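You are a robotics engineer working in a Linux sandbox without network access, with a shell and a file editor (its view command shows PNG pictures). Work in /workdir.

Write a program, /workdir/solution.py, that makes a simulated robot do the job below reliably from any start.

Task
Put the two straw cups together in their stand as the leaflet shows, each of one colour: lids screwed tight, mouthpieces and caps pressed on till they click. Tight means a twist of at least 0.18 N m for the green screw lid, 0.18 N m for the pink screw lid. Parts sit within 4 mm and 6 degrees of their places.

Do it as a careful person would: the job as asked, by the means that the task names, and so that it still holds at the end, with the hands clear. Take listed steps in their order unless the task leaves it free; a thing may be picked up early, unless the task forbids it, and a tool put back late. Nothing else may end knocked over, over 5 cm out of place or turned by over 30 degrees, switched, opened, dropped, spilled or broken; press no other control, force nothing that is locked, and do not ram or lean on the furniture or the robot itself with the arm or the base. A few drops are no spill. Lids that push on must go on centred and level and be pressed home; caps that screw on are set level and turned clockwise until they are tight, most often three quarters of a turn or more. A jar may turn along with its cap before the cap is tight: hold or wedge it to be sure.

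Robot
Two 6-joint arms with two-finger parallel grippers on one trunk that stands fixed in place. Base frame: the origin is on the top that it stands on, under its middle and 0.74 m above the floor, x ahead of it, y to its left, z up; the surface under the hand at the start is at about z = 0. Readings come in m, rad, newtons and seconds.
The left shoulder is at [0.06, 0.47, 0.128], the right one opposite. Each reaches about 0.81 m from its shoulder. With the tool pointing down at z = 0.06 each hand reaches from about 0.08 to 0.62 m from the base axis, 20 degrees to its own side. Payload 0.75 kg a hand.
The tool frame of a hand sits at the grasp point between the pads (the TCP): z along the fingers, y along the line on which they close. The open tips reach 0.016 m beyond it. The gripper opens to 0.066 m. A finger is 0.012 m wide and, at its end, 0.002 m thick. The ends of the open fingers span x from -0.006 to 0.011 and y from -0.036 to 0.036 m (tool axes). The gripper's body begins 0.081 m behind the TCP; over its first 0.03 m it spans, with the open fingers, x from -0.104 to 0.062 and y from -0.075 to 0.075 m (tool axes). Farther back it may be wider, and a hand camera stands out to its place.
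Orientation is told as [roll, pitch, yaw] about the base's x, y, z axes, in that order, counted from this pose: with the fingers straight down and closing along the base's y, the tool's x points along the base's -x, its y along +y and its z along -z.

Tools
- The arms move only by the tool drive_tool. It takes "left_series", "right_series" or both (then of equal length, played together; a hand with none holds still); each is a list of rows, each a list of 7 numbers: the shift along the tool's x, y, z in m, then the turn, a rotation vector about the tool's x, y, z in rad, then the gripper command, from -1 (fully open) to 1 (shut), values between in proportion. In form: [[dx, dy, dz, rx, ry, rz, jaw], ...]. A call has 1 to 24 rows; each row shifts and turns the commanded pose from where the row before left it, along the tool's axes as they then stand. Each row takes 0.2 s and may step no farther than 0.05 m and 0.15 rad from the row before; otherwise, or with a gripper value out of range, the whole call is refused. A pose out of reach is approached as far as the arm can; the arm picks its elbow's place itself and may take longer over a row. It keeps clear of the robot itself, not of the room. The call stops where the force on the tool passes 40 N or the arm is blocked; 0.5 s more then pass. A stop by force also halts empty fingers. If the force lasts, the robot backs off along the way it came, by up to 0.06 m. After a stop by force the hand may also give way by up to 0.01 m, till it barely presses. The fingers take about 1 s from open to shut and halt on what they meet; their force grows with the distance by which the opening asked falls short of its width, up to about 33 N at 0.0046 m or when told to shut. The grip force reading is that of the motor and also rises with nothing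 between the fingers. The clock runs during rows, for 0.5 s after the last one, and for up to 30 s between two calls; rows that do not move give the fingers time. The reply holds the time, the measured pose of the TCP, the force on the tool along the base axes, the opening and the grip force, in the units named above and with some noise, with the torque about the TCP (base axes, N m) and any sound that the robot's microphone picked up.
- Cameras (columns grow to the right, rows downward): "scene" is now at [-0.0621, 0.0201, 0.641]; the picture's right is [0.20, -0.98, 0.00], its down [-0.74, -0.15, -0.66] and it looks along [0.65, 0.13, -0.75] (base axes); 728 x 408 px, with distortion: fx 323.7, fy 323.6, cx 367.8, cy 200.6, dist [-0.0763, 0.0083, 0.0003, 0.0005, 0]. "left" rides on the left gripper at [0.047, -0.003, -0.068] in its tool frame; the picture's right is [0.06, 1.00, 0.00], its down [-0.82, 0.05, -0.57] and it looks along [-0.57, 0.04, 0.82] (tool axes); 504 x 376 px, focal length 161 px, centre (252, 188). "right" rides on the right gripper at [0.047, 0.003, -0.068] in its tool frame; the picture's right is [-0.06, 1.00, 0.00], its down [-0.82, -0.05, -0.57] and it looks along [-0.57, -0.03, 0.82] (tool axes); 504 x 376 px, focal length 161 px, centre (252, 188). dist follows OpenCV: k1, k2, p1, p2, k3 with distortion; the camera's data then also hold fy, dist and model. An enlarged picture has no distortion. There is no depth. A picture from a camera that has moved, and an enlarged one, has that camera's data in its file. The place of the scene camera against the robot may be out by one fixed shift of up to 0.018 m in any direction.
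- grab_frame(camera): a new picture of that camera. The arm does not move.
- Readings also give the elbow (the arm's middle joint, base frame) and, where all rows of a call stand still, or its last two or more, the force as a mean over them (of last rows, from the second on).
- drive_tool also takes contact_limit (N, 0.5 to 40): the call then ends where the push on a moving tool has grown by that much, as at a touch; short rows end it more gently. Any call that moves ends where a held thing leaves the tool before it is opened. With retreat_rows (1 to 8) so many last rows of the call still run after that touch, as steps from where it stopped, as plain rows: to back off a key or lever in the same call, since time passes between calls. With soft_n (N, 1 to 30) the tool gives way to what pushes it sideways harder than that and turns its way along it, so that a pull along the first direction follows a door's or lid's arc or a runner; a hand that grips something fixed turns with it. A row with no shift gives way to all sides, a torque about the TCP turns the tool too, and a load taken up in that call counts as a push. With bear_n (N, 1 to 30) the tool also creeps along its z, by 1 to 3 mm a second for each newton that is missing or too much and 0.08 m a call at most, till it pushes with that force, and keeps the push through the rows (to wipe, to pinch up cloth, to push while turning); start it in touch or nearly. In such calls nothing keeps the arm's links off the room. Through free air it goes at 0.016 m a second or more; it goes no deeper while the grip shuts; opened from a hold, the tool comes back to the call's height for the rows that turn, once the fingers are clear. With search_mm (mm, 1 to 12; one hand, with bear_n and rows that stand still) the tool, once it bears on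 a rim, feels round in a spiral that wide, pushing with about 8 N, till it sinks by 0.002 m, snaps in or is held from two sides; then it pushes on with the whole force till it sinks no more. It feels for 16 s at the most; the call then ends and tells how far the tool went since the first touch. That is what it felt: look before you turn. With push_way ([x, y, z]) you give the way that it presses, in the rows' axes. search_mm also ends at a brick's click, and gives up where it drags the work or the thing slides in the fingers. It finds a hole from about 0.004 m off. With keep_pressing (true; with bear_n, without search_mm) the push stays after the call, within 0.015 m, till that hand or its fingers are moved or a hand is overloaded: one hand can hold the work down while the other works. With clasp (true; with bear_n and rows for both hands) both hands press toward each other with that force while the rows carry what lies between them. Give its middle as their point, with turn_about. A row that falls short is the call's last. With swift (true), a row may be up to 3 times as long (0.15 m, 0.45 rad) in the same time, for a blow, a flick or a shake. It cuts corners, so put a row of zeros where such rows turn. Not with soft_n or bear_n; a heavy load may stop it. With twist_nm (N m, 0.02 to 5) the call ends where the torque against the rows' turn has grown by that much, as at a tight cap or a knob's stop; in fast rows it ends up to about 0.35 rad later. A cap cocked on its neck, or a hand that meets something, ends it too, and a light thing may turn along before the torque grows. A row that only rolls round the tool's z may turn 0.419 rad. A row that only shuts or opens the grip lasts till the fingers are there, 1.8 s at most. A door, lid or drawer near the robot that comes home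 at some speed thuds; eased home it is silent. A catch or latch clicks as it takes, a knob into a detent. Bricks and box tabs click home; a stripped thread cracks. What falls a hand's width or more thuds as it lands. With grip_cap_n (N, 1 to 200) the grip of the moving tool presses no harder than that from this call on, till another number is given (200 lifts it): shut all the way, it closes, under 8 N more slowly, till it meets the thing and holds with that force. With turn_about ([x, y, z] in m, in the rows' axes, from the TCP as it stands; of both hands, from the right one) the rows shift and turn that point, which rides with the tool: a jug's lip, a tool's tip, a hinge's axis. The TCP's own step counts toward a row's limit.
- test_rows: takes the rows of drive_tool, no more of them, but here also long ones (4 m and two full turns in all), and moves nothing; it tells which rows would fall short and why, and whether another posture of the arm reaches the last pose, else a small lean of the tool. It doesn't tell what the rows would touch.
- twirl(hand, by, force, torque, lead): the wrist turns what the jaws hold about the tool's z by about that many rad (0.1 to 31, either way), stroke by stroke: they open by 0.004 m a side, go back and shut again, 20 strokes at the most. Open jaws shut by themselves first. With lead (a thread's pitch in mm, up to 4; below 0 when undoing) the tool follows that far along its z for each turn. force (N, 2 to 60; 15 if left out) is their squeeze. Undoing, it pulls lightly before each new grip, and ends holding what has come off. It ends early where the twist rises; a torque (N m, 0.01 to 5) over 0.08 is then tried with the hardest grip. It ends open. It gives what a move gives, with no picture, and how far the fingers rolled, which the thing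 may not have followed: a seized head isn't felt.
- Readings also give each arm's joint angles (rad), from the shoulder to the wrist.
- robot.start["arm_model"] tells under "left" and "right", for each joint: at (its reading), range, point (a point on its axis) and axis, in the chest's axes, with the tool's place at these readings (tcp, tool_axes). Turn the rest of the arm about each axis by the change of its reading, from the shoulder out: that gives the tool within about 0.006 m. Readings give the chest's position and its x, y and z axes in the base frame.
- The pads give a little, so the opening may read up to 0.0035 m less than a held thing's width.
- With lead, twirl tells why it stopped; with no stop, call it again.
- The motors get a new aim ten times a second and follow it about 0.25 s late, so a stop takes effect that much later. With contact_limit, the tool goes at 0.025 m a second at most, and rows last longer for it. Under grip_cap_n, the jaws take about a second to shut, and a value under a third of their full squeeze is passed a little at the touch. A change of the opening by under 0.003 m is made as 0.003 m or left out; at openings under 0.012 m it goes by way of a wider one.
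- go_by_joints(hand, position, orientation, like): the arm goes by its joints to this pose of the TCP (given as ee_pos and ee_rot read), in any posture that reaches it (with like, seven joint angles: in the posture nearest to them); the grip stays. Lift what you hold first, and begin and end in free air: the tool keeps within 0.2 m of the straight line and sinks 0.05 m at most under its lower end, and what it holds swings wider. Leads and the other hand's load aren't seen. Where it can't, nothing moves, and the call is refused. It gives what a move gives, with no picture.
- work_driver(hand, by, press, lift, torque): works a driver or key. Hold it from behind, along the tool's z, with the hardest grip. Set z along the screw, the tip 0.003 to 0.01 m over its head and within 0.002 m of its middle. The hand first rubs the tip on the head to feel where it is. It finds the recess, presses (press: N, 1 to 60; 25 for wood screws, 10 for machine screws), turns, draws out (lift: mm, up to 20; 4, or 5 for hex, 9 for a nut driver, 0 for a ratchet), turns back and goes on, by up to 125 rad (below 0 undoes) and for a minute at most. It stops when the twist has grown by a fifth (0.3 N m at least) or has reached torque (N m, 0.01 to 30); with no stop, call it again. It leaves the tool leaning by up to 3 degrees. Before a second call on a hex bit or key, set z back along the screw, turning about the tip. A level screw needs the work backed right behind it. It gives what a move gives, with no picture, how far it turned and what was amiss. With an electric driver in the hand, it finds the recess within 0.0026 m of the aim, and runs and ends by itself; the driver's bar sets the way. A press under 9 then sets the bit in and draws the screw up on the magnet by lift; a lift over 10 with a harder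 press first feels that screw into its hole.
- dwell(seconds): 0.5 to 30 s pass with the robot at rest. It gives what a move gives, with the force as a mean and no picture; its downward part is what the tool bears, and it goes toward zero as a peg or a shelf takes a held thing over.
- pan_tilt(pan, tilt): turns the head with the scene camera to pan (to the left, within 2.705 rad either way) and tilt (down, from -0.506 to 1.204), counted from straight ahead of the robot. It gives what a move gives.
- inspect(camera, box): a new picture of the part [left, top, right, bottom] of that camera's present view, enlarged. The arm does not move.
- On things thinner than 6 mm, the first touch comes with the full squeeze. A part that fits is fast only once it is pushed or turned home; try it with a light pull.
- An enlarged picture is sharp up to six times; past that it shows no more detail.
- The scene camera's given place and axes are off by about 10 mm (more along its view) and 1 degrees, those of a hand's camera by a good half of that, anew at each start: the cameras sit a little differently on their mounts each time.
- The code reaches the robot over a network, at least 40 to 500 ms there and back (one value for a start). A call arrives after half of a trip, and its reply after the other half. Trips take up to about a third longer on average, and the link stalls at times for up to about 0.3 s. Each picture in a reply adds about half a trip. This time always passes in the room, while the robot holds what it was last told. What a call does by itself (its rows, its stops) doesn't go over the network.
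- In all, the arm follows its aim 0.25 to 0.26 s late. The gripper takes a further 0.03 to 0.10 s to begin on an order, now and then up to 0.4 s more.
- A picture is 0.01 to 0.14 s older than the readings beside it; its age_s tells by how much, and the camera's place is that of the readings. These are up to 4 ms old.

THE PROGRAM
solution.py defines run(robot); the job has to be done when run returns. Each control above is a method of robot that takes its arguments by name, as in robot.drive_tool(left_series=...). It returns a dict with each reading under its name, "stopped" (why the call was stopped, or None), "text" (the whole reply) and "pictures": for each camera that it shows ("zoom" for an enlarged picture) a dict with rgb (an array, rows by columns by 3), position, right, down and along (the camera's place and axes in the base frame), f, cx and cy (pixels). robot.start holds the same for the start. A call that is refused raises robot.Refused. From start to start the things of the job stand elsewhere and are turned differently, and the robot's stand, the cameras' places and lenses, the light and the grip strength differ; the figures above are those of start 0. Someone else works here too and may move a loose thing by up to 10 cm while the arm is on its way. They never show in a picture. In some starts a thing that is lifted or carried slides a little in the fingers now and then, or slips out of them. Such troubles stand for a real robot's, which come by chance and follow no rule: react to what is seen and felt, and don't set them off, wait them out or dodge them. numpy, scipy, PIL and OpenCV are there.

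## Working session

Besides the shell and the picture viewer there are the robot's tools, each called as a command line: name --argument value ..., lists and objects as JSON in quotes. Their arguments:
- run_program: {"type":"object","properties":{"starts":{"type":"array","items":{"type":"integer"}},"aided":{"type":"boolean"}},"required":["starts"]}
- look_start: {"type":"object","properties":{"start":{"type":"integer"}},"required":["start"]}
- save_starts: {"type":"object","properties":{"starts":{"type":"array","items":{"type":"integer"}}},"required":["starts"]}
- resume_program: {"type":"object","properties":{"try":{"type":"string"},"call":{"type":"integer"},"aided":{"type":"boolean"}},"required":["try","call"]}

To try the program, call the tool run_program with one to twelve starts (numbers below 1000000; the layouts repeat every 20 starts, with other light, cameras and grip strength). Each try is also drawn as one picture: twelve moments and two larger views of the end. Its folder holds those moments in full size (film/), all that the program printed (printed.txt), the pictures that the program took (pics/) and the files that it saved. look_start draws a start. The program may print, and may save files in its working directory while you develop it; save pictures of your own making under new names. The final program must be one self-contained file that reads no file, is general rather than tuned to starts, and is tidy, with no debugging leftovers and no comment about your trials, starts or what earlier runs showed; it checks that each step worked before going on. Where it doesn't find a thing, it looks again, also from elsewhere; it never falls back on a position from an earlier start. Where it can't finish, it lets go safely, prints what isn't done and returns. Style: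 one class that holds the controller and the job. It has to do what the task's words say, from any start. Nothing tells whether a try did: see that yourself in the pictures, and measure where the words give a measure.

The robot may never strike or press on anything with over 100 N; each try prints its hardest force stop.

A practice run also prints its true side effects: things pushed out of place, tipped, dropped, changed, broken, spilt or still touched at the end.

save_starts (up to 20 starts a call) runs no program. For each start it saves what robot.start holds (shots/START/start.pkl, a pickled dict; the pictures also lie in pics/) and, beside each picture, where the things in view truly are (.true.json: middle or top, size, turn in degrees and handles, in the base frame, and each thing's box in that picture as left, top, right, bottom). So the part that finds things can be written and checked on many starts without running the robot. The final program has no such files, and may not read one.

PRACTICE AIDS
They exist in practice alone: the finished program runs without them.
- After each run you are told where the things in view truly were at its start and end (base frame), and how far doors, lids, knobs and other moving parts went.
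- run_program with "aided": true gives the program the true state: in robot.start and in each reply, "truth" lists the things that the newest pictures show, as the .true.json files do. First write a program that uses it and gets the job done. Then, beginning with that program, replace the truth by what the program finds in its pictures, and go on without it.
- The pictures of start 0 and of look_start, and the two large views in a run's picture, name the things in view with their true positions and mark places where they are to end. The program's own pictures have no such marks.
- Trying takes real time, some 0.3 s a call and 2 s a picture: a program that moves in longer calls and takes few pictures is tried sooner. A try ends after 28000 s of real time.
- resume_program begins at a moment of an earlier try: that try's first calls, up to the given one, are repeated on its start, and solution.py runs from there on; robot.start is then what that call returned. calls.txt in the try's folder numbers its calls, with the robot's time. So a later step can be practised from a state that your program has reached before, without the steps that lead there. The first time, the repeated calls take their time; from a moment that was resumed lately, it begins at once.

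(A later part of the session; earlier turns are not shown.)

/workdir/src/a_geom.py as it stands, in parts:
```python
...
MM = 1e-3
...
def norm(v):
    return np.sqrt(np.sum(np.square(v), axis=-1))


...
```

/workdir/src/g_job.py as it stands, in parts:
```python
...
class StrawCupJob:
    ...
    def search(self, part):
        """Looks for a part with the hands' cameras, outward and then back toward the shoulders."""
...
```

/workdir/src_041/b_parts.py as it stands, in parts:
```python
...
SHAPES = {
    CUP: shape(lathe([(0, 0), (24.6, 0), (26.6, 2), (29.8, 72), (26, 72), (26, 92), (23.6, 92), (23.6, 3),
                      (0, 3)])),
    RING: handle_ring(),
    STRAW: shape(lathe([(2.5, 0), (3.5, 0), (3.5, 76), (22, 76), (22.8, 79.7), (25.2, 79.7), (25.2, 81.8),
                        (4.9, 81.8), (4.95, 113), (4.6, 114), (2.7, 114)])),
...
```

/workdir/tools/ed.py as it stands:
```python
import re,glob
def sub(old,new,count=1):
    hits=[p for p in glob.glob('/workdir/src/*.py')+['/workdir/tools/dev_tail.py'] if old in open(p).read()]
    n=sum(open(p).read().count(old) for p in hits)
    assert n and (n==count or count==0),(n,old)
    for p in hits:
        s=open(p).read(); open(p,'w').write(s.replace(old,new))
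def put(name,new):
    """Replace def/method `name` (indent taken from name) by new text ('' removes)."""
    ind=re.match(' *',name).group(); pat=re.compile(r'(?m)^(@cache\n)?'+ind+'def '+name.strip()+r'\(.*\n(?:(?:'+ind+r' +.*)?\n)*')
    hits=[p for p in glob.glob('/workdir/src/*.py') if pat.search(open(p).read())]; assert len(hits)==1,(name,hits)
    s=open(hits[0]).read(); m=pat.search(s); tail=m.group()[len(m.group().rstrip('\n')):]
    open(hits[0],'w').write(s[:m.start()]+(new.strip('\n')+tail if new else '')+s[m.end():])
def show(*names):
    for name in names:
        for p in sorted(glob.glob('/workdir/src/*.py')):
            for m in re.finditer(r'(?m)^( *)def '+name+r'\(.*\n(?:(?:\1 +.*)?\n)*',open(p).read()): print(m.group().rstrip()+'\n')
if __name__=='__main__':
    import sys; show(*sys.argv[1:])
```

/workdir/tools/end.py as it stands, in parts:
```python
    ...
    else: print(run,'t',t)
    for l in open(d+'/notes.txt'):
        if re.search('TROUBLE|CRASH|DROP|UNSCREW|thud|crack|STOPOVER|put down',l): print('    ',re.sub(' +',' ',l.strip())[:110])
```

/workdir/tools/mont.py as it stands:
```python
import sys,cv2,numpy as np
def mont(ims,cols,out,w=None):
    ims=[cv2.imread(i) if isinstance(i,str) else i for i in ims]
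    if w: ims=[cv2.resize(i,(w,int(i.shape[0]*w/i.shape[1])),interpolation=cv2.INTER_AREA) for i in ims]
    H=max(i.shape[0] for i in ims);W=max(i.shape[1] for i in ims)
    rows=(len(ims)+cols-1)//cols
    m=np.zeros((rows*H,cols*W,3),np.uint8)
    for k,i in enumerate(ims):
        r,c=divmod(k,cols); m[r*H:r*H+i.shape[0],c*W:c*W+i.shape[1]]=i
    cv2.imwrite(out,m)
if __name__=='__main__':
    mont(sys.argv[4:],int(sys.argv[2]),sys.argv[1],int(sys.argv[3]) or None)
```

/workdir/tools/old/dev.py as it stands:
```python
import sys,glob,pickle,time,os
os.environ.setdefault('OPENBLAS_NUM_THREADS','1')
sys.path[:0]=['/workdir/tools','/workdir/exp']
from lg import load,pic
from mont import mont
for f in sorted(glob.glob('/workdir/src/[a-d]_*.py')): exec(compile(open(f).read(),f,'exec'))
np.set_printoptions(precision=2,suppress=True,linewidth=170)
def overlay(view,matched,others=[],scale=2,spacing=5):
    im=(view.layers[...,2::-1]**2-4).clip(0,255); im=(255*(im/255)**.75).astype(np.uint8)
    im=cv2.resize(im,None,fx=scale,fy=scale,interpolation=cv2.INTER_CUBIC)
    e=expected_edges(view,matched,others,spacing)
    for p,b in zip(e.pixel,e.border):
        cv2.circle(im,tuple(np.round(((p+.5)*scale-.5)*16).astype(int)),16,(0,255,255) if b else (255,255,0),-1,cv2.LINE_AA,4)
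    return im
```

```bash
cd /workdir; cat tools/end.py; for r in runs/0{27,28,30,36,39,43}_start*; do grep -H "TROUBLE" $r/notes.txt | sed 's/runs\///; s/\/notes.txt//' | cut -c1-130; done | awk '{print}' | head -120
```

```text
from dev import *
"""end.py RUNGLOB: verdict from the logged truth (aided) and the troubles noted"""
Z={CUP:65,RING:74,STRAW:88,LID:111,MOUTHPIECE:146,CAP:145}
import re
for d in sorted(glob.glob('/workdir/runs/'+sys.argv[1]),key=lambda s:int(s.split('start')[1])):
    run=os.path.basename(d); last={}; t=0
    f=open(d+'/log.pkl','rb')
    while True:
        try: n,k,r=pickle.load(f)
        except Exception: break
        t=r.get('time',t)
        for x in r.get('truth',[]): last[x['name']]=x
    bad=[]
    if last:
        s=last['white cup stand']; a=(s['yaw']+90)*DEG; ys=[]
        for c,sg in zip(COLOURS,(1,-1)):
            p=np.array(s['centre'][:2])/MM+68*sg*np.array([-np.sin(a),np.cos(a)])*np.sign(np.cos(a))
            for kd in KINDS:
                x=last[f'{c} {kd}']; e=np.array(x['centre'])/MM-np.r_[p,Z[kd]]
                if norm(e[:2])>3 or abs(e[2])>1.01 or x['tilt']>3: bad.append(f"{c[0]}.{kd.split()[-1][:5]}{e.round().astype(int)}t{x['tilt']}")
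            ys.append((last[f'{c} {RING}']['yaw']-s['yaw']+90)%180-90)
        print(run,'t',t,'yaw',ys,'OK' if not bad else 'BAD '+' '.join(bad))
    else: print(run,'t',t)
    for l in open(d+'/notes.txt'):
        if re.search('TROUBLE|CRASH|DROP|UNSCREW|thud|crack|STOPOVER|put down',l): print('    ',re.sub(' +',' ',l.strip())[:110])
027_start10:[262 o55] TROUBLE the fingers missed the green valve straw
027_start10:[367 o84] TROUBLE the green valve straw doesn't go on
027_start10:[581 o139] TROUBLE stopped in row 2 (left hand): the force on the tool passed its limit at 40 N (the readings are from
027_start10:[843 o194] TROUBLE stopped in row 2 (right hand): the force on the tool passed its limit at 45 N (the readings are fro
027_start11:[112 o17] TROUBLE stopped in row 13 (right hand): the held thing left the tool; the commanded pose is now the measured
027_start11:[113 o18] TROUBLE the pink cup isn't in the fingers as it should be
027_start11:[114 o19] TROUBLE the pink cup isn't in the fingers as it should be
027_start11:[163 o30] TROUBLE the pink cup isn't where it should be
027_start11:[367 o85] TROUBLE the pink valve straw has turned in the fingers
027_start11:[770 o179] TROUBLE the green dust cap has moved
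027_start11:[777 o182] TROUBLE the green dust cap has moved
027_start12:[343 o82] TROUBLE the green screw lid has moved
027_start12:[467 o106] TROUBLE stopped in row 18 (right hand): the held thing left the tool; the commanded pose is now the measure
027_start12:[477 o109] TROUBLE no hand can get at the pink screw lid
027_start12:[481 o110] TROUBLE no hand can get at the pink screw lid
027_start12:[485 o111] TROUBLE no hand can get at the pink screw lid
027_start12:[489 o112] TROUBLE no hand can get at the pink screw lid
027_start12:[493 o113] TROUBLE no hand can get at the pink screw lid
027_start12:[497 o114] TROUBLE no hand can get at the pink screw lid
027_start12:[503 o117] TROUBLE the green mouthpiece has moved
027_start12:[592 o130] TROUBLE no hand can get at the green mouthpiece
027_start12:[596 o131] TROUBLE no hand can get at the green mouthpiece
027_start13:[337 o82] TROUBLE the green screw lid has moved
027_start13:[434 o101] TROUBLE stopped in row 2 (left hand): the force on the tool passed its limit at 41 N (the readings are from
027_start13:[781 o173] TROUBLE stopped in row 4 (right hand): the held thing left the tool; the commanded pose is now the measured
027_start13:[815 o186] TROUBLE the pink mouthpiece is nowhere to be seen
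027_start13:[845 o199] TROUBLE the pink mouthpiece is nowhere to be seen
027_start13:[875 o212] TROUBLE the pink mouthpiece is nowhere to be seen
027_start13:[905 o225] TROUBLE the pink mouthpiece is nowhere to be seen
027_start13:[935 o238] TROUBLE the pink mouthpiece is nowhere to be seen
027_start13:[965 o251] TROUBLE the pink mouthpiece is nowhere to be seen
027_start14:[55 o4] TROUBLE the green cup has moved
027_start14:[739 o173] TROUBLE stopped in row 2 (right hand): the held thing left the tool; the commanded pose is now the measured
027_start14:[774 o179] TROUBLE the pink mouthpiece has moved
027_start14:[782 o182] TROUBLE the pink mouthpiece has moved
027_start14:[789 o185] TROUBLE the pink mouthpiece has moved
027_start14:[796 o188] TROUBLE the pink mouthpiece has moved
027_start15:[167 o30] TROUBLE the green handle ring isn't in the fingers as it should be
027_start15:[543 o125] TROUBLE the green mouthpiece has moved
027_start15:[548 o126] TROUBLE no hand can get at the green mouthpiece
027_start15:[552 o127] TROUBLE no hand can get at the green mouthpiece
027_start15:[556 o128] TROUBLE no hand can get at the green mouthpiece
027_start15:[560 o129] TROUBLE no hand can get at the green mouthpiece
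027_start15:[564 o130] TROUBLE no hand can get at the green mouthpiece
027_start15:[568 o131] TROUBLE no hand can get at the green mouthpiece
027_start18:[58 o4] TROUBLE the green cup has moved
027_start18:[119 o19] TROUBLE stopped in row 7 (right hand): the held thing left the tool; the commanded pose is now the measured 
027_start18:[132 o21] TROUBLE the fingers missed the pink cup
027_start18:[599 o129] TROUBLE stopped in row 2 (right hand): the force on the tool passed its limit at 40 N (the readings are fro
027_start18:[715 o153] TROUBLE stopped in row 4 (left hand): the held thing left the tool; the commanded pose is now the measured 
027_start18:[725 o156] TROUBLE the green mouthpiece has moved
027_start18:[730 o157] TROUBLE no hand can get at the green mouthpiece
027_start18:[734 o158] TROUBLE no hand can get at the green mouthpiece
027_start18:[738 o159] TROUBLE no hand can get at the green mouthpiece
027_start18:[742 o160] TROUBLE no hand can get at the green mouthpiece
027_start18:[746 o161] TROUBLE no hand can get at the green mouthpiece
027_start18:[816 o180] TROUBLE the pink mouthpiece hasn't clicked
027_start19:[67 o6] TROUBLE the green cup isn't where it should be
027_start19:[68 o7] TROUBLE the green cup isn't in the fingers as it should be
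027_start19:[69 o8] TROUBLE the green cup isn't in the fingers as it should be
027_start19:[196 o36] TROUBLE stopped in row 9 (left hand): the held thing left the tool; the commanded pose is now the measured o
027_start19:[212 o39] TROUBLE the green handle ring isn't in the fingers as it should be
027_start19:[213 o40] TROUBLE the green handle ring isn't in the fingers as it should be
027_start19:[214 o41] TROUBLE the green handle ring isn't in the fingers as it should be
027_start19:[238 o46] TROUBLE the green handle ring isn't where it should be
027_start19:[239 o47] TROUBLE the green handle ring isn't in the fingers as it should be
027_start19:[240 o48] TROUBLE the green handle ring isn't in the fingers as it should be
027_start19:[430 o93] TROUBLE stopped in row 2 (right hand): the force on the tool passed its limit at 41 N (the readings are from
027_start19:[537 o117] TROUBLE stopped in row 2 (right hand): the held thing left the tool; the commanded pose is now the measured
028_start0:[58 o4] TROUBLE the green cup has moved
028_start3:[573 o132] TROUBLE something is in the way to the green mouthpiece
028_start4:[563 o132] TROUBLE the green mouthpiece has moved
028_start4:[802 o195] TROUBLE something is in the way to the pink dust cap
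028_start4:[814 o198] TROUBLE something is in the way to the pink dust cap
028_start4:[827 o201] TROUBLE something is in the way to the pink dust cap
028_start4:[839 o204] TROUBLE something is in the way to the pink dust cap
028_start4:[853 o207] TROUBLE something is in the way to the pink dust cap
028_start4:[867 o210] TROUBLE something is in the way to the pink dust cap
028_start4:[881 o213] TROUBLE something is in the way to the pink dust cap
028_start4:[892 o216] TROUBLE something is in the way to the pink dust cap
028_start4:[904 o219] TROUBLE something is in the way to the pink dust cap
028_start4:[918 o222] TROUBLE something is in the way to the pink dust cap
028_start4:[933 o225] TROUBLE something is in the way to the pink dust cap
028_start4:[946 o228] TROUBLE something is in the way to the pink dust cap
028_start5:[570 o132] TROUBLE the fingers missed the green mouthpiece
028_start7:[56 o4] TROUBLE the green cup has moved
028_start9:[471 o111] TROUBLE the pink screw lid has slipped out
030_start12:[59 o4] TROUBLE the green cup has moved
030_start12:[469 o113] TROUBLE the pink screw lid has moved
030_start12:[742 o179] TROUBLE the green dust cap has slipped out
030_start13:[586 o137] TROUBLE the green mouthpiece has moved
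030_start14:[56 o4] TROUBLE the green cup has moved
030_start14:[64 o7] TROUBLE the green cup has moved
030_start14:[72 o10] TROUBLE the green cup has moved
030_start15:[565 o132] TROUBLE the green mouthpiece has moved
030_start17:[170 o32] TROUBLE something is in the way to the green handle ring
030_start17:[185 o35] TROUBLE something is in the way to the green handle ring
030_start19:[62 o4] TROUBLE the fingers missed the green cup
030_start19:[485 o113] TROUBLE the pink screw lid has moved
030_start19:[797 o185] TROUBLE the pink mouthpiece doesn't go on
030_start24:[558 o132] TROUBLE the green mouthpiece has moved
036_start204:[626 o129] TROUBLE the pink screw lid isn't where it should be
036_start204:[634 o132] TROUBLE the pink screw lid is gone
036_start204:[642 o135] TROUBLE the pink screw lid is gone
036_start204:[655 o140] TROUBLE the pink screw lid is gone
036_start204:[670 o146] TROUBLE the pink screw lid is gone
036_start204:[685 o152] TROUBLE the pink screw lid is gone
036_start204:[701 o158] TROUBLE the pink screw lid is gone
036_start204:[717 o164] TROUBLE the pink screw lid is gone
036_start204:[745 o176] TROUBLE the pink screw lid is gone
036_start204:[763 o183] TROUBLE the pink screw lid is gone
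036_start204:[782 o189] TROUBLE the pink screw lid is gone
036_start204:[798 o195] TROUBLE the pink screw lid is gone
036_start206:[224 o47] TROUBLE the pink handle ring has slipped out
036_start208:[103 o16] TROUBLE no free way for the right arm
039_start212:[692 o153] TROUBLE the pink mouthpiece isn't where it should be
039_start213:[118 o18] TROUBLE the pink cup has slipped out
039_start213:[713 o164] TROUBLE the pink mouthpiece is gone
039_start214:[66 o5] TROUBLE the green cup has slipped out
039_start214:[76 o8] TROUBLE no hand can get at the green cup
```

```bash
cd /workdir; cat src/d_find.py; cat tools/dev.py
```

```text
# ---------------------------------------------------------------------------- finding things

def mosaic(pictures, f=780.0):
    """Joins enlarged pictures from one camera pose to one large picture."""
    centres = [np.array([p["cx"], p["cy"]]) for p in pictures]
    low = np.min([-c / p["f"] for c, p in zip(centres, pictures)], 0)
    high = np.max([(p["rgb"].shape[1::-1] - c) / p["f"] for c, p in zip(centres, pictures)], 0)
    size, centre = tuple(((high - low) * f / 2).astype(int) * 2), -low * f
    total = np.zeros(size[::-1] + (4,), np.float32)
    for own_centre, picture in zip(centres, pictures):
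        scale = f / picture["f"]
        ramps = [np.minimum(np.arange(n), np.arange(n)[::-1]).clip(0, 20) for n in picture["rgb"].shape[:2]]
        weight = np.outer(*ramps).astype(np.float32)[..., None]
        total += cv2.warpAffine(np.dstack([picture["rgb"] * weight, weight]),
                                np.c_[np.eye(2) * scale, centre - 0.5 - scale * (own_centre - 0.5)], size)
    return dict(pictures[0], rgb=total[..., :3] / (total[..., 3:] + 1e-6), f=f, cx=centre[0], cy=centre[1])


def find_stand(view):
    """The rough pose of the board under the stand, and the colours of the left and right socket."""
    cell = 3 * MM
    xs, ys = np.arange(0.1, 0.6, cell), np.arange(-0.45, 0.45, cell)
    spots = np.stack(np.broadcast_arrays(xs[:, None], ys, 0.03), -1)
    above = sample(view.layers, project(view, spots)[0])
    tint, light = above[..., 3:].max(-1), np.log(above[..., :3].min(-1))
    grid = np.stack(np.mgrid[-25:26, -48:49, 0:1], -1)[:, :, 0] * cell
    options = []
    for yaw in np.arange(-20, 21, 4) * DEG:
        x, y, _ = np.moveaxis(np.abs(grid @ about(EZ, yaw)), -1, 0) / MM
        radius = np.hypot(x, y - 68)
        socket = np.abs(radius - 31) < 4
        plate, around = (x < 36) & (y < 110) & (np.abs(radius - 31) > 12), (x > 58) | (y > 122)
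        score = sum(cv2.filter2D(layer, -1, np.float32(plus / plus.sum() - minus / minus.sum()))
                    for layer, plus, minus in ((tint, socket, plate), (light, plate, around)))
        i, j = np.unravel_index(score.argmax(), score.shape)
        options.append((score[i, j], yaw, i, j))
    score, yaw, i, j = max(options)
    if score < 0.4:
        return None, None
    green = above[max(i - 14, 0):i + 15, :, 3] - above[max(i - 14, 0):i + 15, :, 4]
    green_left = green[:, j:j + 36].sum() > green[:, max(j - 36, 0):j].sum()
    return pose(about(EZ, yaw), (xs[i], ys[j], 0)), COLOURS[::1 if green_left else -1]


def find_leaflet(view, board):
    """The pose of the bright sheet that leans back behind the board."""
    border = np.array([(0, y, 0, 0, 0, 1) for y in np.linspace(-0.2, 0.2, 30)]
                      + [(0, 0.21 * side, z, 0, -side, 0) for side in (1, -1) for z in np.linspace(0, 0.15, 20)])
    x, y, yaw = np.mgrid[0.12:0.26:0.003, -0.09:0.09:0.003, -0.1:0.11:0.025].reshape(3, -1)
    poses = board.pose @ pose(about(EZ, yaw) @ about(EY, 28 * DEG), np.c_[x, y, 0 * x])
    light = np.log(view.layers[..., :3].sum(-1))
    inside, outside = (sample(light, project(view, apply_each(poses, border[:, :3] + border[:, 3:] * step))[0])
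                       for step in (3 * MM, -3 * MM))
    return poses[np.clip(inside - outside, -0.1, 0.1).sum(1).argmax()]


def silhouette(view, form, T, margin=0):
    """The pixels that a shape covers at half the picture's size: a mask and its top left corner."""
    pixels, depth = project(view, apply(T, form.points))
    pixels = np.clip((pixels - 0.5) / 2, -300, view.size / 2 + 300)
    corner = np.floor(pixels.min(0)).astype(int) - margin - 1
    size = np.ceil(pixels.max(0)).astype(int) + margin + 2 - corner
    mask = np.zeros(size[::-1] * 2, np.uint8)
    if depth.max() > 0.02:
        for piece in np.split(np.int32(((pixels - corner) * 2 + 0.5) * 16), form.splits):
            cv2.fillConvexPoly(mask, cv2.convexHull(piece), 255, shift=4)
    return cv2.resize(mask, tuple(size), interpolation=cv2.INTER_AREA) / np.float32(255), corner


def window(image, corner, size):
    """A part of an image, with zeros where it lies outside."""
    return cv2.warpAffine(image, np.c_[np.eye(2), -np.asarray(corner)], tuple(map(int, size)),
                          flags=cv2.INTER_NEAREST)


def covered(view, things):
    size = view.size // 2
    total = np.zeros(size[::-1], np.float32)
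    for item in things:
        mask, corner = silhouette(view, item.shape, item.pose)
        total = np.maximum(total, window(mask, -corner, size))
    return total


def evidence(view, colour, known):
    """For each pixel: 1 if it has the colour, -1 if not, 0 where a thing could be hidden."""
    tints = cv2.resize(view.layers[..., 3:], tuple(view.size // 2), interpolation=cv2.INTER_AREA)
    own, other = tints[..., COLOURS.index(colour)], tints[..., 1 - COLOURS.index(colour)]
    grow = np.ones((3, 3), np.uint8)
    alike = cv2.dilate(covered(view, [item for item in known if item.colour == colour]), grow)
    screens = covered(view, [item for item in known if item.colour is None or "post" in item.name])
    return (own - (1 - own) * (1 - cv2.dilate(np.maximum(other, screens), grow))) * (1 - alike)


def resting_poses(kind, tilts):
    """The ways in which a part can lie on a level top, with its middle over the origin."""
    form, poses = SHAPES[kind], []
    for tilt in tilts:
        count = (36 if kind == STRAW else 24) if tilt % 180 else 12 if kind == RING else 1
        for yaw in np.arange(count) * (10 if kind == STRAW else 15) * DEG:
            R = about(EZ, yaw) @ about(EX, tilt * DEG)
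            poses.append(pose(R, np.r_[-(R @ form.centre)[:2], -(form.points @ R[2]).min()]))
    return poses


def alike_poses(a, b, shift=0.015, turn=35 * DEG):
    crossed = a.kind == RING and abs(a.pose[:3, 0] @ b.pose[:3, 0]) < np.cos(turn)
    return (norm(middle_of(a) - middle_of(b)) < shift and a.pose[:3, 2] @ b.pose[:3, 2] > np.cos(turn)
            and not crossed)


def spun_like(part, T):
    """Of the poses in which the part looks as it does now, the one nearest to T."""
    options = part.pose @ pose(about(EZ, np.arange(0, 360, 180 if part.kind == RING else 1) * DEG))
    return options[np.sum(options[:, :3, :3] * T[:3, :3], (1, 2)).argmax()]


def placed(part, T):
    return Record(**{**vars(part), "pose": T, "carrier": None, "squash": 0})


def set_down(view, item, supports):
    """Slides a thing along the line of sight till it rests on the supports; False if it can't."""
    slides = np.arange(-64, 50)[:, None] * 0.7 * MM * unit(middle_of(item) - eye_of(view)[:3, 3])
    skin = middle_of(item) + (apply(item.pose, item.shape.skin) - middle_of(item)) * (0.96, 0.96, 1)
    gaps = clearance(skin + slides[:, None], 0, supports).min(1)
    best = np.argmin(np.abs(gaps) + 0.15 * norm(slides))
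    item.pose = nudged(item.pose, slides[best])
    return abs(gaps[best]) < 5 * MM


def guesses(view, parts, weights, ignored, perched=False):
    """Poses at which the parts' silhouettes cover the patches of their colour, lying or perched on a cup."""
    seen = np.uint8(weights > 0.3)
    count, labels, boxes, _ = cv2.connectedComponentsWithStats(cv2.dilate(seen & ~ignored, np.ones((5, 5))))
    areas, tint = np.bincount(labels[seen > 0], minlength=count), np.maximum(weights, 0)
    found = []
    for part in parts:
        tilts = range(0, 181, 20) if perched else RESTING_TILTS[part.kind]
        form, options, attitudes = part.shape, [], resting_poses(part.kind, tilts)
        for area, (left, top, width, height, _) in zip(areas[1:], boxes[1:]):
            spot, local = np.array([2 * left + width, 2 * top + height]), []
            for T in attitudes if area > 25 else []:
                level = 0.105 if perched else apply(T, form.centre)[2] + 5 * MM
                middle = on_level(view, spot, level)
                scale = view.f / project(view, middle)[1] / 2
                if norm(middle[:2]) > 0.95 or area < 0.05 * (form.radius * scale) ** 2:
                    break
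                mask, corner = silhouette(view, form, nudged(T, middle - apply(T, form.centre)), 3)
                size = np.array(mask.shape[::-1])
                start = np.array([left, top]) - size * 3 // 4
                span = np.array([width, height]) + size * 3 // 2
                band = cv2.dilate(mask, np.ones((7, 7))) - mask
                score = (cv2.matchTemplate(window(weights, start, span), mask, cv2.TM_CCORR)
                         - cv2.matchTemplate(window(tint, start, span), band, cv2.TM_CCORR))
                _, best, _, at = cv2.minMaxLoc(score)
                middle = on_level(view, spot + 2 * (start + at - corner), level)
                local.append((best, best / max(mask.sum(), 1), placed(part, nudged(T, middle - apply(T, form.centre)))))
            kept = []
            for _, quality, guess in sorted(local, key=lambda option: -option[0]):
                if quality > 0.15 and len(kept) < 5 and not any(alike_poses(guess, other) for other in kept):
                    kept.append(guess)
                    options.append((quality - 0.04 * len(kept), guess))
        found += [guess for _, guess in sorted(options, key=lambda option: -option[0])[:12]]
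    return found


def near_in(view, item, things):
    """The things that may touch or cover the item in the picture."""
    eye = eye_of(view)[:3, 3]
    sight = np.array([middle_of(t) for t in [item] + things]) - eye
    spread_of = np.arcsin(np.minimum([t.shape.radius for t in [item] + things] / norm(sight), 1))
    apart = np.arccos(np.clip(unit(sight) @ unit(sight[0]), -1, 1))
    return [t for t, close in zip(things, (apart < spread_of + spread_of[0] + 0.03)[1:]) if close]


def judge(view, item, weights):
    """Notes how well the picture bears out a fitted thing."""
    item.mask, item.corner = silhouette(view, item.shape, item.pose)
    votes, match = window(weights, item.corner, item.mask.shape[::-1]) * item.mask, item.match
    item.area = max(item.mask.sum(), 1)
    item.seen, item.missed = votes.clip(0).sum() / item.area, -votes.clip(None, 0).sum() / item.area
    item.claim = votes.clip(0)
    item.worth = ((item.seen - 1.5 * item.missed) * item.area
                  + 8 * (match.outline - 0.5) * match.outer + 8 * (match.detail - 0.4) * match.inner)
    item.sure = (item.seen > 0.55 and item.missed < 0.1 and match.outline > 0.78 and match.count > 15
                 and (match.detail - 0.5) * match.inner > -3)


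def locate(view, parts, known, supports, leaflet):
    """Placed copies of parts of one colour that together explain the picture best."""
    weights = evidence(view, parts[0].colour, known)
    printed = covered(view, [thing("print", PRINT, leaflet.pose)]) > 0
    options = {part.name: [] for part in parts}
    before = [placed(part, part.pose) for part in parts if part.pose is not None]
    perched = guesses(view, [part for part in parts if part.ghosts], weights, printed, perched=True)
    for guess in before + guesses(view, parts, weights, printed) + perched:
        sight = (view, [guess], near_in(view, guess, known))
        fit([sight], [(guess, stiffness(6, (5, 5, 12)))], (9, 6, 4), 5)
        if set_down(view, guess, supports) and not behind(leaflet, guess):
            fit([sight], [(guess, lying(guess, 1))], (4, 3), 5)
            judge(view, guess, weights)
            if guess.seen > 0.2 and guess.missed < 0.3 and guess.worth > 0.15 * guess.area:
                options[guess.name].append(guess)
    options = [[None] + sorted(found, key=lambda g: -g.worth / g.area)[:8] for found in options.values()]
    total = np.zeros([len(found) for found in options], np.float32)
    for i, first in enumerate(options):
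        np.moveaxis(total, i, -1)[...] += [0 if a is None else a.worth - 0.1 * a.area for a in first]
        for j, second in enumerate(options[:i]):
            np.moveaxis(total, (i, j), (-2, -1))[...] -= [[conflict(a, b) for b in second] for a in first]
    return [found[k] for found, k in zip(options, np.unravel_index(total.argmax(), total.shape)) if k]


def behind(leaflet, item):
    x, y, _ = apply(inverse(leaflet.pose), middle_of(item))
    return x > 0 and abs(y) < 0.21


def conflict(a, b):
    """What two guesses lose by claiming the same pixels or the same space."""
    if a is None or b is None or norm(middle_of(a) - middle_of(b)) > 0.25:
        return 0
    shared = np.minimum(a.claim, window(b.claim, a.corner - b.corner, a.claim.shape[::-1])).sum()
    depth = -min(clearance(apply(p.pose, p.shape.skin), 0, [q]).min() for p, q in ((a, b), (b, a))) if shared else 0
    return shared + min(a.area, b.area) * np.clip(depth / (6 * MM) - 0.7, 0, 2)


import sys,glob,pickle,time,os,json
os.environ.setdefault('OPENBLAS_NUM_THREADS','1')
sys.path[:0]=['/workdir/tools']
from mont import mont
for f in sorted(glob.glob('/workdir/src/[a-z]_*.py'))+['/workdir/tools/dev_tail.py']: exec(compile(open(f).read(),f,'exec'))
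U=np.repeat([MM,DEG],3)
def load(run):
    out=[]; f=open(glob.glob(f'/workdir/runs/{run}/log.pkl')[0],'rb')
    while True:
        try: out.append(pickle.load(f))
        except Exception: return out
def dec(r): return {**r,'pictures':{c:{**p,'rgb':cv2.imdecode(p['rgb'],1)} for c,p in r['pictures'].items()}}
class Replay:
    """Plays a log back; skips ahead to the next call of the asked name."""
    Refused=KeyError
    def __init__(s,run,at=0): s.L=load(run); s.start=dec(s.L[0][2]); s.i=at
    def __getattr__(s,name):
        def call(**k):
            s.i+=1
            while s.L[s.i][0]!=name: s.i+=1
            _D.calls=s.i; return dec(s.L[s.i][2])
        return call
def restore(run,call,first=0):
    job=StrawCupJob(Replay(run,call-first)); vars(job).update(pickle.load(open(f'/workdir/runs/{run}/state{call}.pkl','rb')))
    _refresh(job)
    return job
class Fake:
    """Ideal arms without pictures."""
    Refused=KeyError
    def __init__(s,start):
        s.start=start; s.r=dict(start); s.n=0
    def drive_tool(s,**k):
        from scipy.spatial.transform import Rotation as Ro
        for h in SIDES:
            rows=k.get(h+'_series')
            if not rows: continue
            assert len(rows)<=24
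            T=pose(Ro.from_euler('xyz',s.r[h+'_ee_rot']).as_matrix()@DOWN,s.r[h+'_ee_pos'])
            for r in rows:
                assert norm(r[:3])<=.05 and norm(r[3:6])<=.15,r
                T=T@pose(rot(r[3:6]),r[:3])
            s.n+=len(rows)*.2+.7
            s.r={**s.r,h+'_ee_pos':T[:3,3],h+'_ee_rot':Ro.from_matrix(T[:3,:3]@DOWN).as_euler('xyz'),h+'_finger_gap':.033*(1-r[6]),'stopped':None}
        return s.r
def layout(n):
    d,im,v=pickle.load(open(f'/workdir/shots/L{n}.pkl','rb')); j=StrawCupJob.__new__(StrawCupJob); vars(j).update(d); return j,im,v
def measures(run,want=lambda call,name:True):
    """Yields (call, job, args) of each logged measure()."""
    L=load(run); f=open(f'/workdir/runs/{run}/measures.pkl','rb'); forms={**_forms(),'WALL':WALLS}
    first=int(open(f'/workdir/runs/{run}/notes.txt').read().split()[0][1:]); first=first if first>45 else 0
    class Un(pickle.Unpickler):
        def persistent_load(s,k): return forms[k] if isinstance(k,str) else k
    while True:
        try: call,name=pickle.load(f); d,*args=Un(f).load()
        except EOFError: return
        if not want(call,name): continue
        for v in args[1]:
            n,k,r=L[call-first+v.layers]; v.layers=view_of(dec(r)['pictures']['zoom' if n=='inspect' else k['camera']],None).layers
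        j=StrawCupJob.__new__(StrawCupJob); vars(j).update(d); yield call,j,args
```

```bash
cd /workdir; cat > tools/slides.py <<'E'
import glob,re,sys,numpy as np
for f in sorted(glob.glob('/workdir/runs/%s/notes.txt'%sys.argv[1])):
    run=f.split('/')[-2]; pend=None; name=''
    for l in open(f):
        m=re.search(r'plan (\w+ [a-z ]+?) (left|right)',l)
        if m: name=m.group(1)
        if 'in hand' in l:
            v=np.array(re.search(r'in hand \[(.*?)\]',l).group(1).split(),float); pend=1
            if np.linalg.norm(v[:3])>6 or np.linalg.norm(v[3:])>10: print(run,l.split()[0],'LIFT',name,v.round())
        elif '  off ' in l and pend:
            pend=None; m=re.search(r'off (.*?) \[(.*?)\] (\S+)',l); a=float(m.group(3))
            if a>7: print(run,l.split()[0],'CARRY',m.group(1),m.group(2),a)
E
python3 tools/slides.py '0[2-4][0-9]_*' | grep -v "^02[0-6]" | head -80; grep -B8 -A12 "turned in the fingers" runs/027_start11/notes.txt | cut -c1-170
```

```text
027_start10 [369 LIFT green valve straw [-1. -0.  8. 10.  4.  3.]
027_start11 [367 CARRY pink valve straw   1.91  19.09 104.75 29.96
027_start11 [368 LIFT pink valve straw [ 3.  1.  4. -5. 21.  3.]
027_start12 [172 LIFT green handle ring [  2.   1.  -7.  -1. -15.  -0.]
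027_start12 [175 CARRY green handle ring -0.12  1.11 72.25 8.39
027_start12 [472 CARRY pink screw lid   0.16   3.91 -16.85 23.89
027_start12 [517 LIFT green mouthpiece [  8. -16.   3.   6.  -5.  -1.]
027_start12 [538 LIFT green mouthpiece [-8.  2. -6.  4.  2. 12.]
027_start14 [756 LIFT pink mouthpiece [  2.   0. -13.  -0. -27.   6.]
027_start15 [168 LIFT green handle ring [  1.   0.  -9.   0. -10.   0.]
027_start15 [171 CARRY green handle ring -2.29 -3.42 68.55 9.43
027_start16 [674 LIFT pink mouthpiece [ 0. -0. -1. -1. 11.  0.]
027_start18 [211 LIFT green handle ring [ -0.  -1.  -7.  -1. -10.   1.]
028_start0 [579 LIFT pink dust cap [-9. -0. -1. -2. -0.  4.]
028_start1 [159 LIFT green handle ring [-2.  0.  6. -0. -3. -1.]
028_start1 [574 LIFT green mouthpiece [-1. -0.  1.  0. 11. -0.]
028_start6 [586 CARRY green mouthpiece  2.47  4.99 39.81 8.3
030_start17 [777 LIFT green dust cap [  0.   1.   0. -13.   0.   2.]
031_start100 [699 CARRY green mouthpiece  3.87 -2.89 34.99 7.81
031_start102 [1173 LIFT pink dust cap [ 0.  1.  7. -4. -4.  6.]
031_start103 [622 LIFT pink screw lid [ -1.  -0.   1.   8.   0. -11.]
031_start106 [157 CARRY green handle ring  1.44  0.97 65.53 9.12
031_start107 [191 LIFT green handle ring [-2.  1.  7. -2.  1. -3.]
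031_start111 [339 CARRY pink valve straw 3.57 1.67 2.3  12.05
036_start200 [598 LIFT pink dust cap [ 3.  0.  5. -3. -1.  7.]
036_start201 [344 LIFT pink valve straw [ 0. -0. -1.  2. -1. 10.]
036_start204 [332 LIFT pink valve straw [ 1.  0.  1.  2. -1. 11.]
036_start206 [673 LIFT pink mouthpiece [  0.  -0.  -0.  -1. -15.  -0.]
039_start219 [331 LIFT pink valve straw [  0.  -0.   0.  -2.  -1. -11.]
043_start307 [176 LIFT green handle ring [-2.  1.  8.  1.  2. -2.]
[360 o82]   settle [ 0.22  0.17 -0.95]
[361 o82]   gripped 7.80 10.00 16.10
[362 o82]   slid [ 0.34  1.17 10.01  0.82 -0.66  0.24]
[363 o83]   measure [-0.29  1.99 -1.17 -0.43  0.21  0.34] pink valve straw 0.00 3 0.78 9 
[363 o83]   in hand [-1.65 -0.06 -0.62  0.18 -9.24  0.43] 14.05
[367 o83]   WIDER pink valve straw 0.04 81 0.39 41
[367 o85]   measure [-0.21  1.4   0.14 -0.16  0.19  0.01] pink valve straw 0.91 102 0.90 42  
[367 o85]   off pink valve straw [  1.91  19.09 104.75] 29.96 10.39 mate [ -1.04 -68.41  19.86] 0.03
[367 o85] TROUBLE the pink valve straw has turned in the fingers
[367 o85] checkpoint 519.50
[368 o86]   measure [-0.49  0.99 -0.16 -0.11  0.23  0.12] pink valve straw 1.00 13 0.88 8 
[368 o86]   in hand [ 2.6   0.51  4.19 -5.15 21.34  3.01] 11.33
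[371 o88]   measure [ 0.69  0.04  1.11 -0.26  0.2  -0.02] pink valve straw 0.99 102 0.97 66  
[371 o88]   off pink valve straw [ 0.18 -0.21 96.23] 0.68 9.87 mate [ -1.03 -68.46  19.86] 0.06
[372 o88]   slid [-1.02  0.79 -2.19 -0.09  0.42  0.01]
[374 o90]   measure [ 0.74  0.18  1.59 -0.47  0.07  0.1 ] pink valve straw 1.00 38 0.95 75  
[374 o90]   off pink valve straw [ 1.41 -0.29 17.07] 0.51 9.82 mate [ -1.06 -68.41  19.86] 0.10
[374 o90]   lower [ -1.41   0.29 -11.07] 6.16 (1.70 0.50 2.60)
[375 o90]   lower [-1.15  0.68 -8.12] 5.06 (1.60 0.70 3.10)
[376 o90]   lower [-0.81 -0.32 -7.24] 5.96 (2.10 0.80 2.10)
[377 o90]   lower [-0.6   0.09 -5.2 ] 5.76 (1.70 0.90 2.20)
```

```bash
cd /workdir; cd tools; python3 ed.py borne_out fit pinched lying shape clearance; cat t11.py | head -40; python3 - <<'E'
from dev import *
for k in KINDS: print(k,len(SHAPES[k].skin),SHAPES[k].centre/MM,SHAPES[k].radius/MM)
E
```

```text
def borne_out(item, outline, detail):
    """Whether about these shares of a fitted thing's outline and inner edges were found."""
    match = item.match
    return (match.outline - outline) * match.outer > -3 and (match.detail - detail) * match.inner > -6

def fit(sights, free, reaches=(10, 5, 3), spacing=7):
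    """Moves the free bodies till the matched things' edges lie on those of the pictures.

    sights lists (view, matched things, other things); free lists (body, prior information).
    Each matched thing gets a match record that tells how much of its outline and its inner edges
    was found. Returns the covariance of the free poses.
    """
    bodies, size = [body for body, _ in free], 7 * len(free)
    prior, total = block_diag(*(information for _, information in free)), np.zeros(size)
    things = list({id(t): t for _, matched, others in sights for t in matched + others}.values())
    for reach in reaches:
        parts = []
        for view, matched, others in sights:
            edges = expected_edges(view, matched, others, spacing)
            rates, scale = edge_rates(view, edges, matched, bodies)
            crowd = np.maximum(np.bincount(edges.owner, minlength=1)[edges.owner] / 40, 1)
            parts.append((rates, seen_edges(view, edges, reach), np.hypot(0.4, scale * 0.1 * MM),
                          np.where(edges.hue >= 0, 1, 0.5) / crowd, edges.border,
                          np.array([id(t) for t in matched])[edges.owner]))
        rates, offsets, noise, trust, border, owner = (np.concatenate(p) for p in zip(*parts))
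        step = np.zeros(size)
        for width in np.geomspace(reach / 2, max(reach / 6, 1), 6):
            target = np.clip(nearest(offsets, rates @ step), -1e3, 1e3)
            miss = (target - rates @ step) / np.maximum(width, 2 * noise)
            weighted = rates.T * (trust / (1 + miss ** 2) ** 2 / np.maximum(noise, width / 3) ** 2)
            information = prior + weighted @ rates
            step = np.linalg.solve(information, weighted @ target - prior @ total)
        total += step
        moves = {}
        for (body, stiff), change in zip(free, step.reshape(-1, 7)):
            moves[id(body)] = nudged(body.pose, change[:3], change[3:6]) @ inverse(body.pose)
            body.pose = moves[id(body)] @ body.pose
            if stiff[6, 6] < 1e12:
                body.squash = np.clip(body.squash + change[6], 0, 0.4)
        for item in things:
            if id(item.carrier) in moves:
                item.pose = moves[id(item.carrier)] @ item.pose
    found = np.abs(nearest(offsets, rates @ step) - rates @ step) < 3.2 * noise
    for item in (t for _, matched, _ in sights for t in matched):
        outer, inner = (owner == id(item)) & border, (owner == id(item)) & ~border
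        item.match = Record(outline=found[outer].sum() / max(outer.sum(), 1), outer=outer.sum(),
                            detail=found[inner].sum() / max(inner.sum(), 1), inner=inner.sum(),
                            share=found[outer | inner].sum() / max((outer | inner).sum(), 1),
                            count=found[outer | inner].sum(),
                            worth=np.sum(found[outer] - 0.6) + 0.6 * np.sum(found[inner] - 0.5))
    return inverse(information)

def pinched(item):
    """Information matrix for a held part, which can slide and pivot between the pads."""
    hand, change = item.carrier.pose, np.eye(7)
    change[:3, :3] = change[3:6, 3:6] = hand[:3, :3].T
    change[:3, 3:6] = hand[:3, :3].T @ np.cross(np.eye(3), item.pose[:3, 3] - apply(hand, PAD))
    return change.T @ stiffness((1, 0.4, 1), (0.8, 2, 0.8), JOINTS[item.kind].give) @ change

def lying(item, play):
    """Information matrix for a part at rest, whose height and tilt have little play."""
    change = np.eye(7)
    change[:3, 3:6] = np.cross(np.eye(3), item.pose[:3, 3] - middle_of(item))
    return change.T @ stiffness((2, 2, 0.15 * play), (1.2 * play, 1.2 * play, 4)) @ change

def shape(*solids):
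    """Joins solids to the tables that the renderer and the collision test work on."""
    lathes = [s for s in solids if hasattr(s, "profile")]
    blocks = [s for s in solids if hasattr(s, "planes")]
    cones, circles, pieces = [], [], [b.corners for b in blocks]
    bounds = [(pose(p=(p.min(0) + p.max(0)) / 2), np.ptp(p, axis=0) / 2) for p in pieces]
    skin = list(pieces)
    spokes = about(EZ, np.arange(20) * np.pi / 10)[:, :, 0]
    for solid in lathes:
        place = np.r_[solid.frame[:3, 3], solid.frame[:3, 2]]
        start, end = solid.profile, np.roll(solid.profile, -1, axis=0)
        normals = unit((end - start)[:, ::-1] * (1, -1))
        see_through = start[:, 0].min() > 0.7 * start[:, 0].max()
        if see_through:
            cuts = apply(solid.frame, spokes[:, None] * start[:, :1] + EZ * start[:, 1:])
            pieces += list(np.concatenate([cuts, np.roll(cuts, 1, axis=0)], 1))
        for a, b, before, normal in zip(start, end, np.roll(normals, 1, axis=0), normals):
            if a[0] > 0 or b[0] > 0:
                cones.append(np.r_[place, a, b + (0, 1e-5 * (a[1] == b[1])), normal])
            if a[0] > 0:
                circles.append(np.r_[place, solid.frame[:3, 0], a, before, normal])
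            if normal[0] > 0:
                hoops = [apply(solid.frame, spokes * r + EZ * z)
                         for r, z in np.linspace(a, b, 2 + int(norm(b - a) / 0.015))]
                pieces += [] if see_through else [np.vstack([hoops[0], hoops[-1]])]
                skin.append(np.vstack(hoops)[::1 if a[0] > 0.015 else 5])
                bounds.append((solid.frame @ pose(p=EZ * (a[1] + b[1]) / 2),
                               (max(a[0], b[0]), np.inf, (b[1] - a[1]) / 2)))
    points = np.vstack(pieces)
    centre = (points.min(0) + points.max(0)) / 2
    return Record(blocks=blocks, cones=np.reshape(cones, (-1, 12)), circles=np.reshape(circles, (-1, 15)),
                  points=points, splits=np.cumsum([len(p) for p in pieces])[:-1], skin=np.vstack(skin),
                  frames=np.array([T for T, _ in bounds]), halves=np.array([h for _, h in bounds]),
                  centre=centre, radius=norm(points - centre).max() * 1.02)

def clearance(points, radii, things, limit=0.03):
    """How far each ball keeps from the things, up to limit; hollow things count as solid."""
    frames = np.concatenate([item.pose @ item.shape.frames for item in things])
    halves = np.concatenate([item.shape.halves for item in things])
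    flat = np.ascontiguousarray(points.reshape(-1, 3).T, np.float32)
    radii = np.broadcast_to(radii, points.shape[:-1]).ravel()
    result = np.full(len(radii), limit)
    if not len(radii):
        return result.reshape(points.shape[:-1])
    low, high = flat - radii.astype(np.float32), flat + radii.astype(np.float32)
    lowest, highest = low.min(1), high.max(1)
    for T, half in zip(frames, halves):
        is_round = np.isinf(half[1])
        extent = np.abs(T[:3, :3]) @ (half[[0, 0, 2]] if is_round else half) + limit
        start, end = np.float32(T[:3, 3] - extent), np.float32(T[:3, 3] + extent)
        if np.any(start > highest) or np.any(end < lowest):
            continue
        near = np.flatnonzero(np.all((high > start[:, None]) & (low < end[:, None]), 0))
        local = np.abs((flat[:, near].T - T[:3, 3]) @ T[:3, :3])
        if is_round:
            local[:, 0] = np.hypot(local[:, 0], local[:, 1])
        local -= half
        distance = norm(np.maximum(local, 0)) + np.minimum(local.max(1), 0)
        result[near] = np.minimum(result[near], distance - radii[near])
    return result.reshape(points.shape[:-1])

from dev import *
import dev
from collections import Counter
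if sys.argv[1]=='0':
    for k in KINDS: print(k,len(grips_for(k)),dict(Counter((round(g.width/MM),round(g.cost,1)) for g in grips_for(k) if not g.skew and g.gap>=g.held.gap)))
rng=np.random.default_rng(int(sys.argv[1])); res=[]
for it in range(110):
    n=rng.integers(10); j,im,v=layout(n); k=rng.integers(12)
    for p in j.parts[:k]: p.pose=j.seat_of(p); p.pose[2,3]-=JOINTS[p.kind].travel; p.done=True
    p=j.parts[k]; m=middle_of(p); R=[T for T in resting_poses(p.kind) if abs(tilt_of(T)-min(tilt_of(p.pose),1.6))<.4 and not(p.kind==STRAW and tilt_of(T)<.1)]
    if not R: continue
    for _ in range(100):
        a=rng.uniform(0,7); s=m*(1,1,0)+rng.uniform(.03,.1)*np.array([np.cos(a),np.sin(a),0])
        T=nudged(R[rng.integers(len(R))],s+EZ*9*MM*np.all(np.abs(apply(inverse(j.board.pose),s)[:2])<(.135,.36)))
        if clearance(apply(T,p.shape.skin),0,without(j.fixtures+j.frame+j.room+j.located(),p)).min()>-1e-3: break
    p.pose=T; out=[]
    dev.note=lambda tag,*a: tag=='plan' and out.append((a[2],bool(a[9])))
    try: j.plan(p); res.append(out[0])
    except RuntimeError: print('NONE',n,p.name,(s/MM).round(),((s-j.board.pose[:3,3])/MM).round(),T[:3,2].round(1)); continue
    if out[0][0]>9: print('HIGH',n,p.name,out,(s/MM).round())
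print(len(res),np.percentile([r[0] for r in res],[50,80,95]),sum(r[1] for r in res))
cup 220 [ 0.  0. 46.] 53.89616683958146
handle ring 144 [  0.     0.   -16.95] 62.31235493046628
valve straw 132 [ 0.  0. 57.] 58.32901905569817
screw lid 100 [ 0.   0.  13.4] 33.32763177905085
mouthpiece 28 [ 0.  0. 19.] 21.23095146242862
dust cap 160 [ 0.    0.   27.45] 36.00964783221296
```

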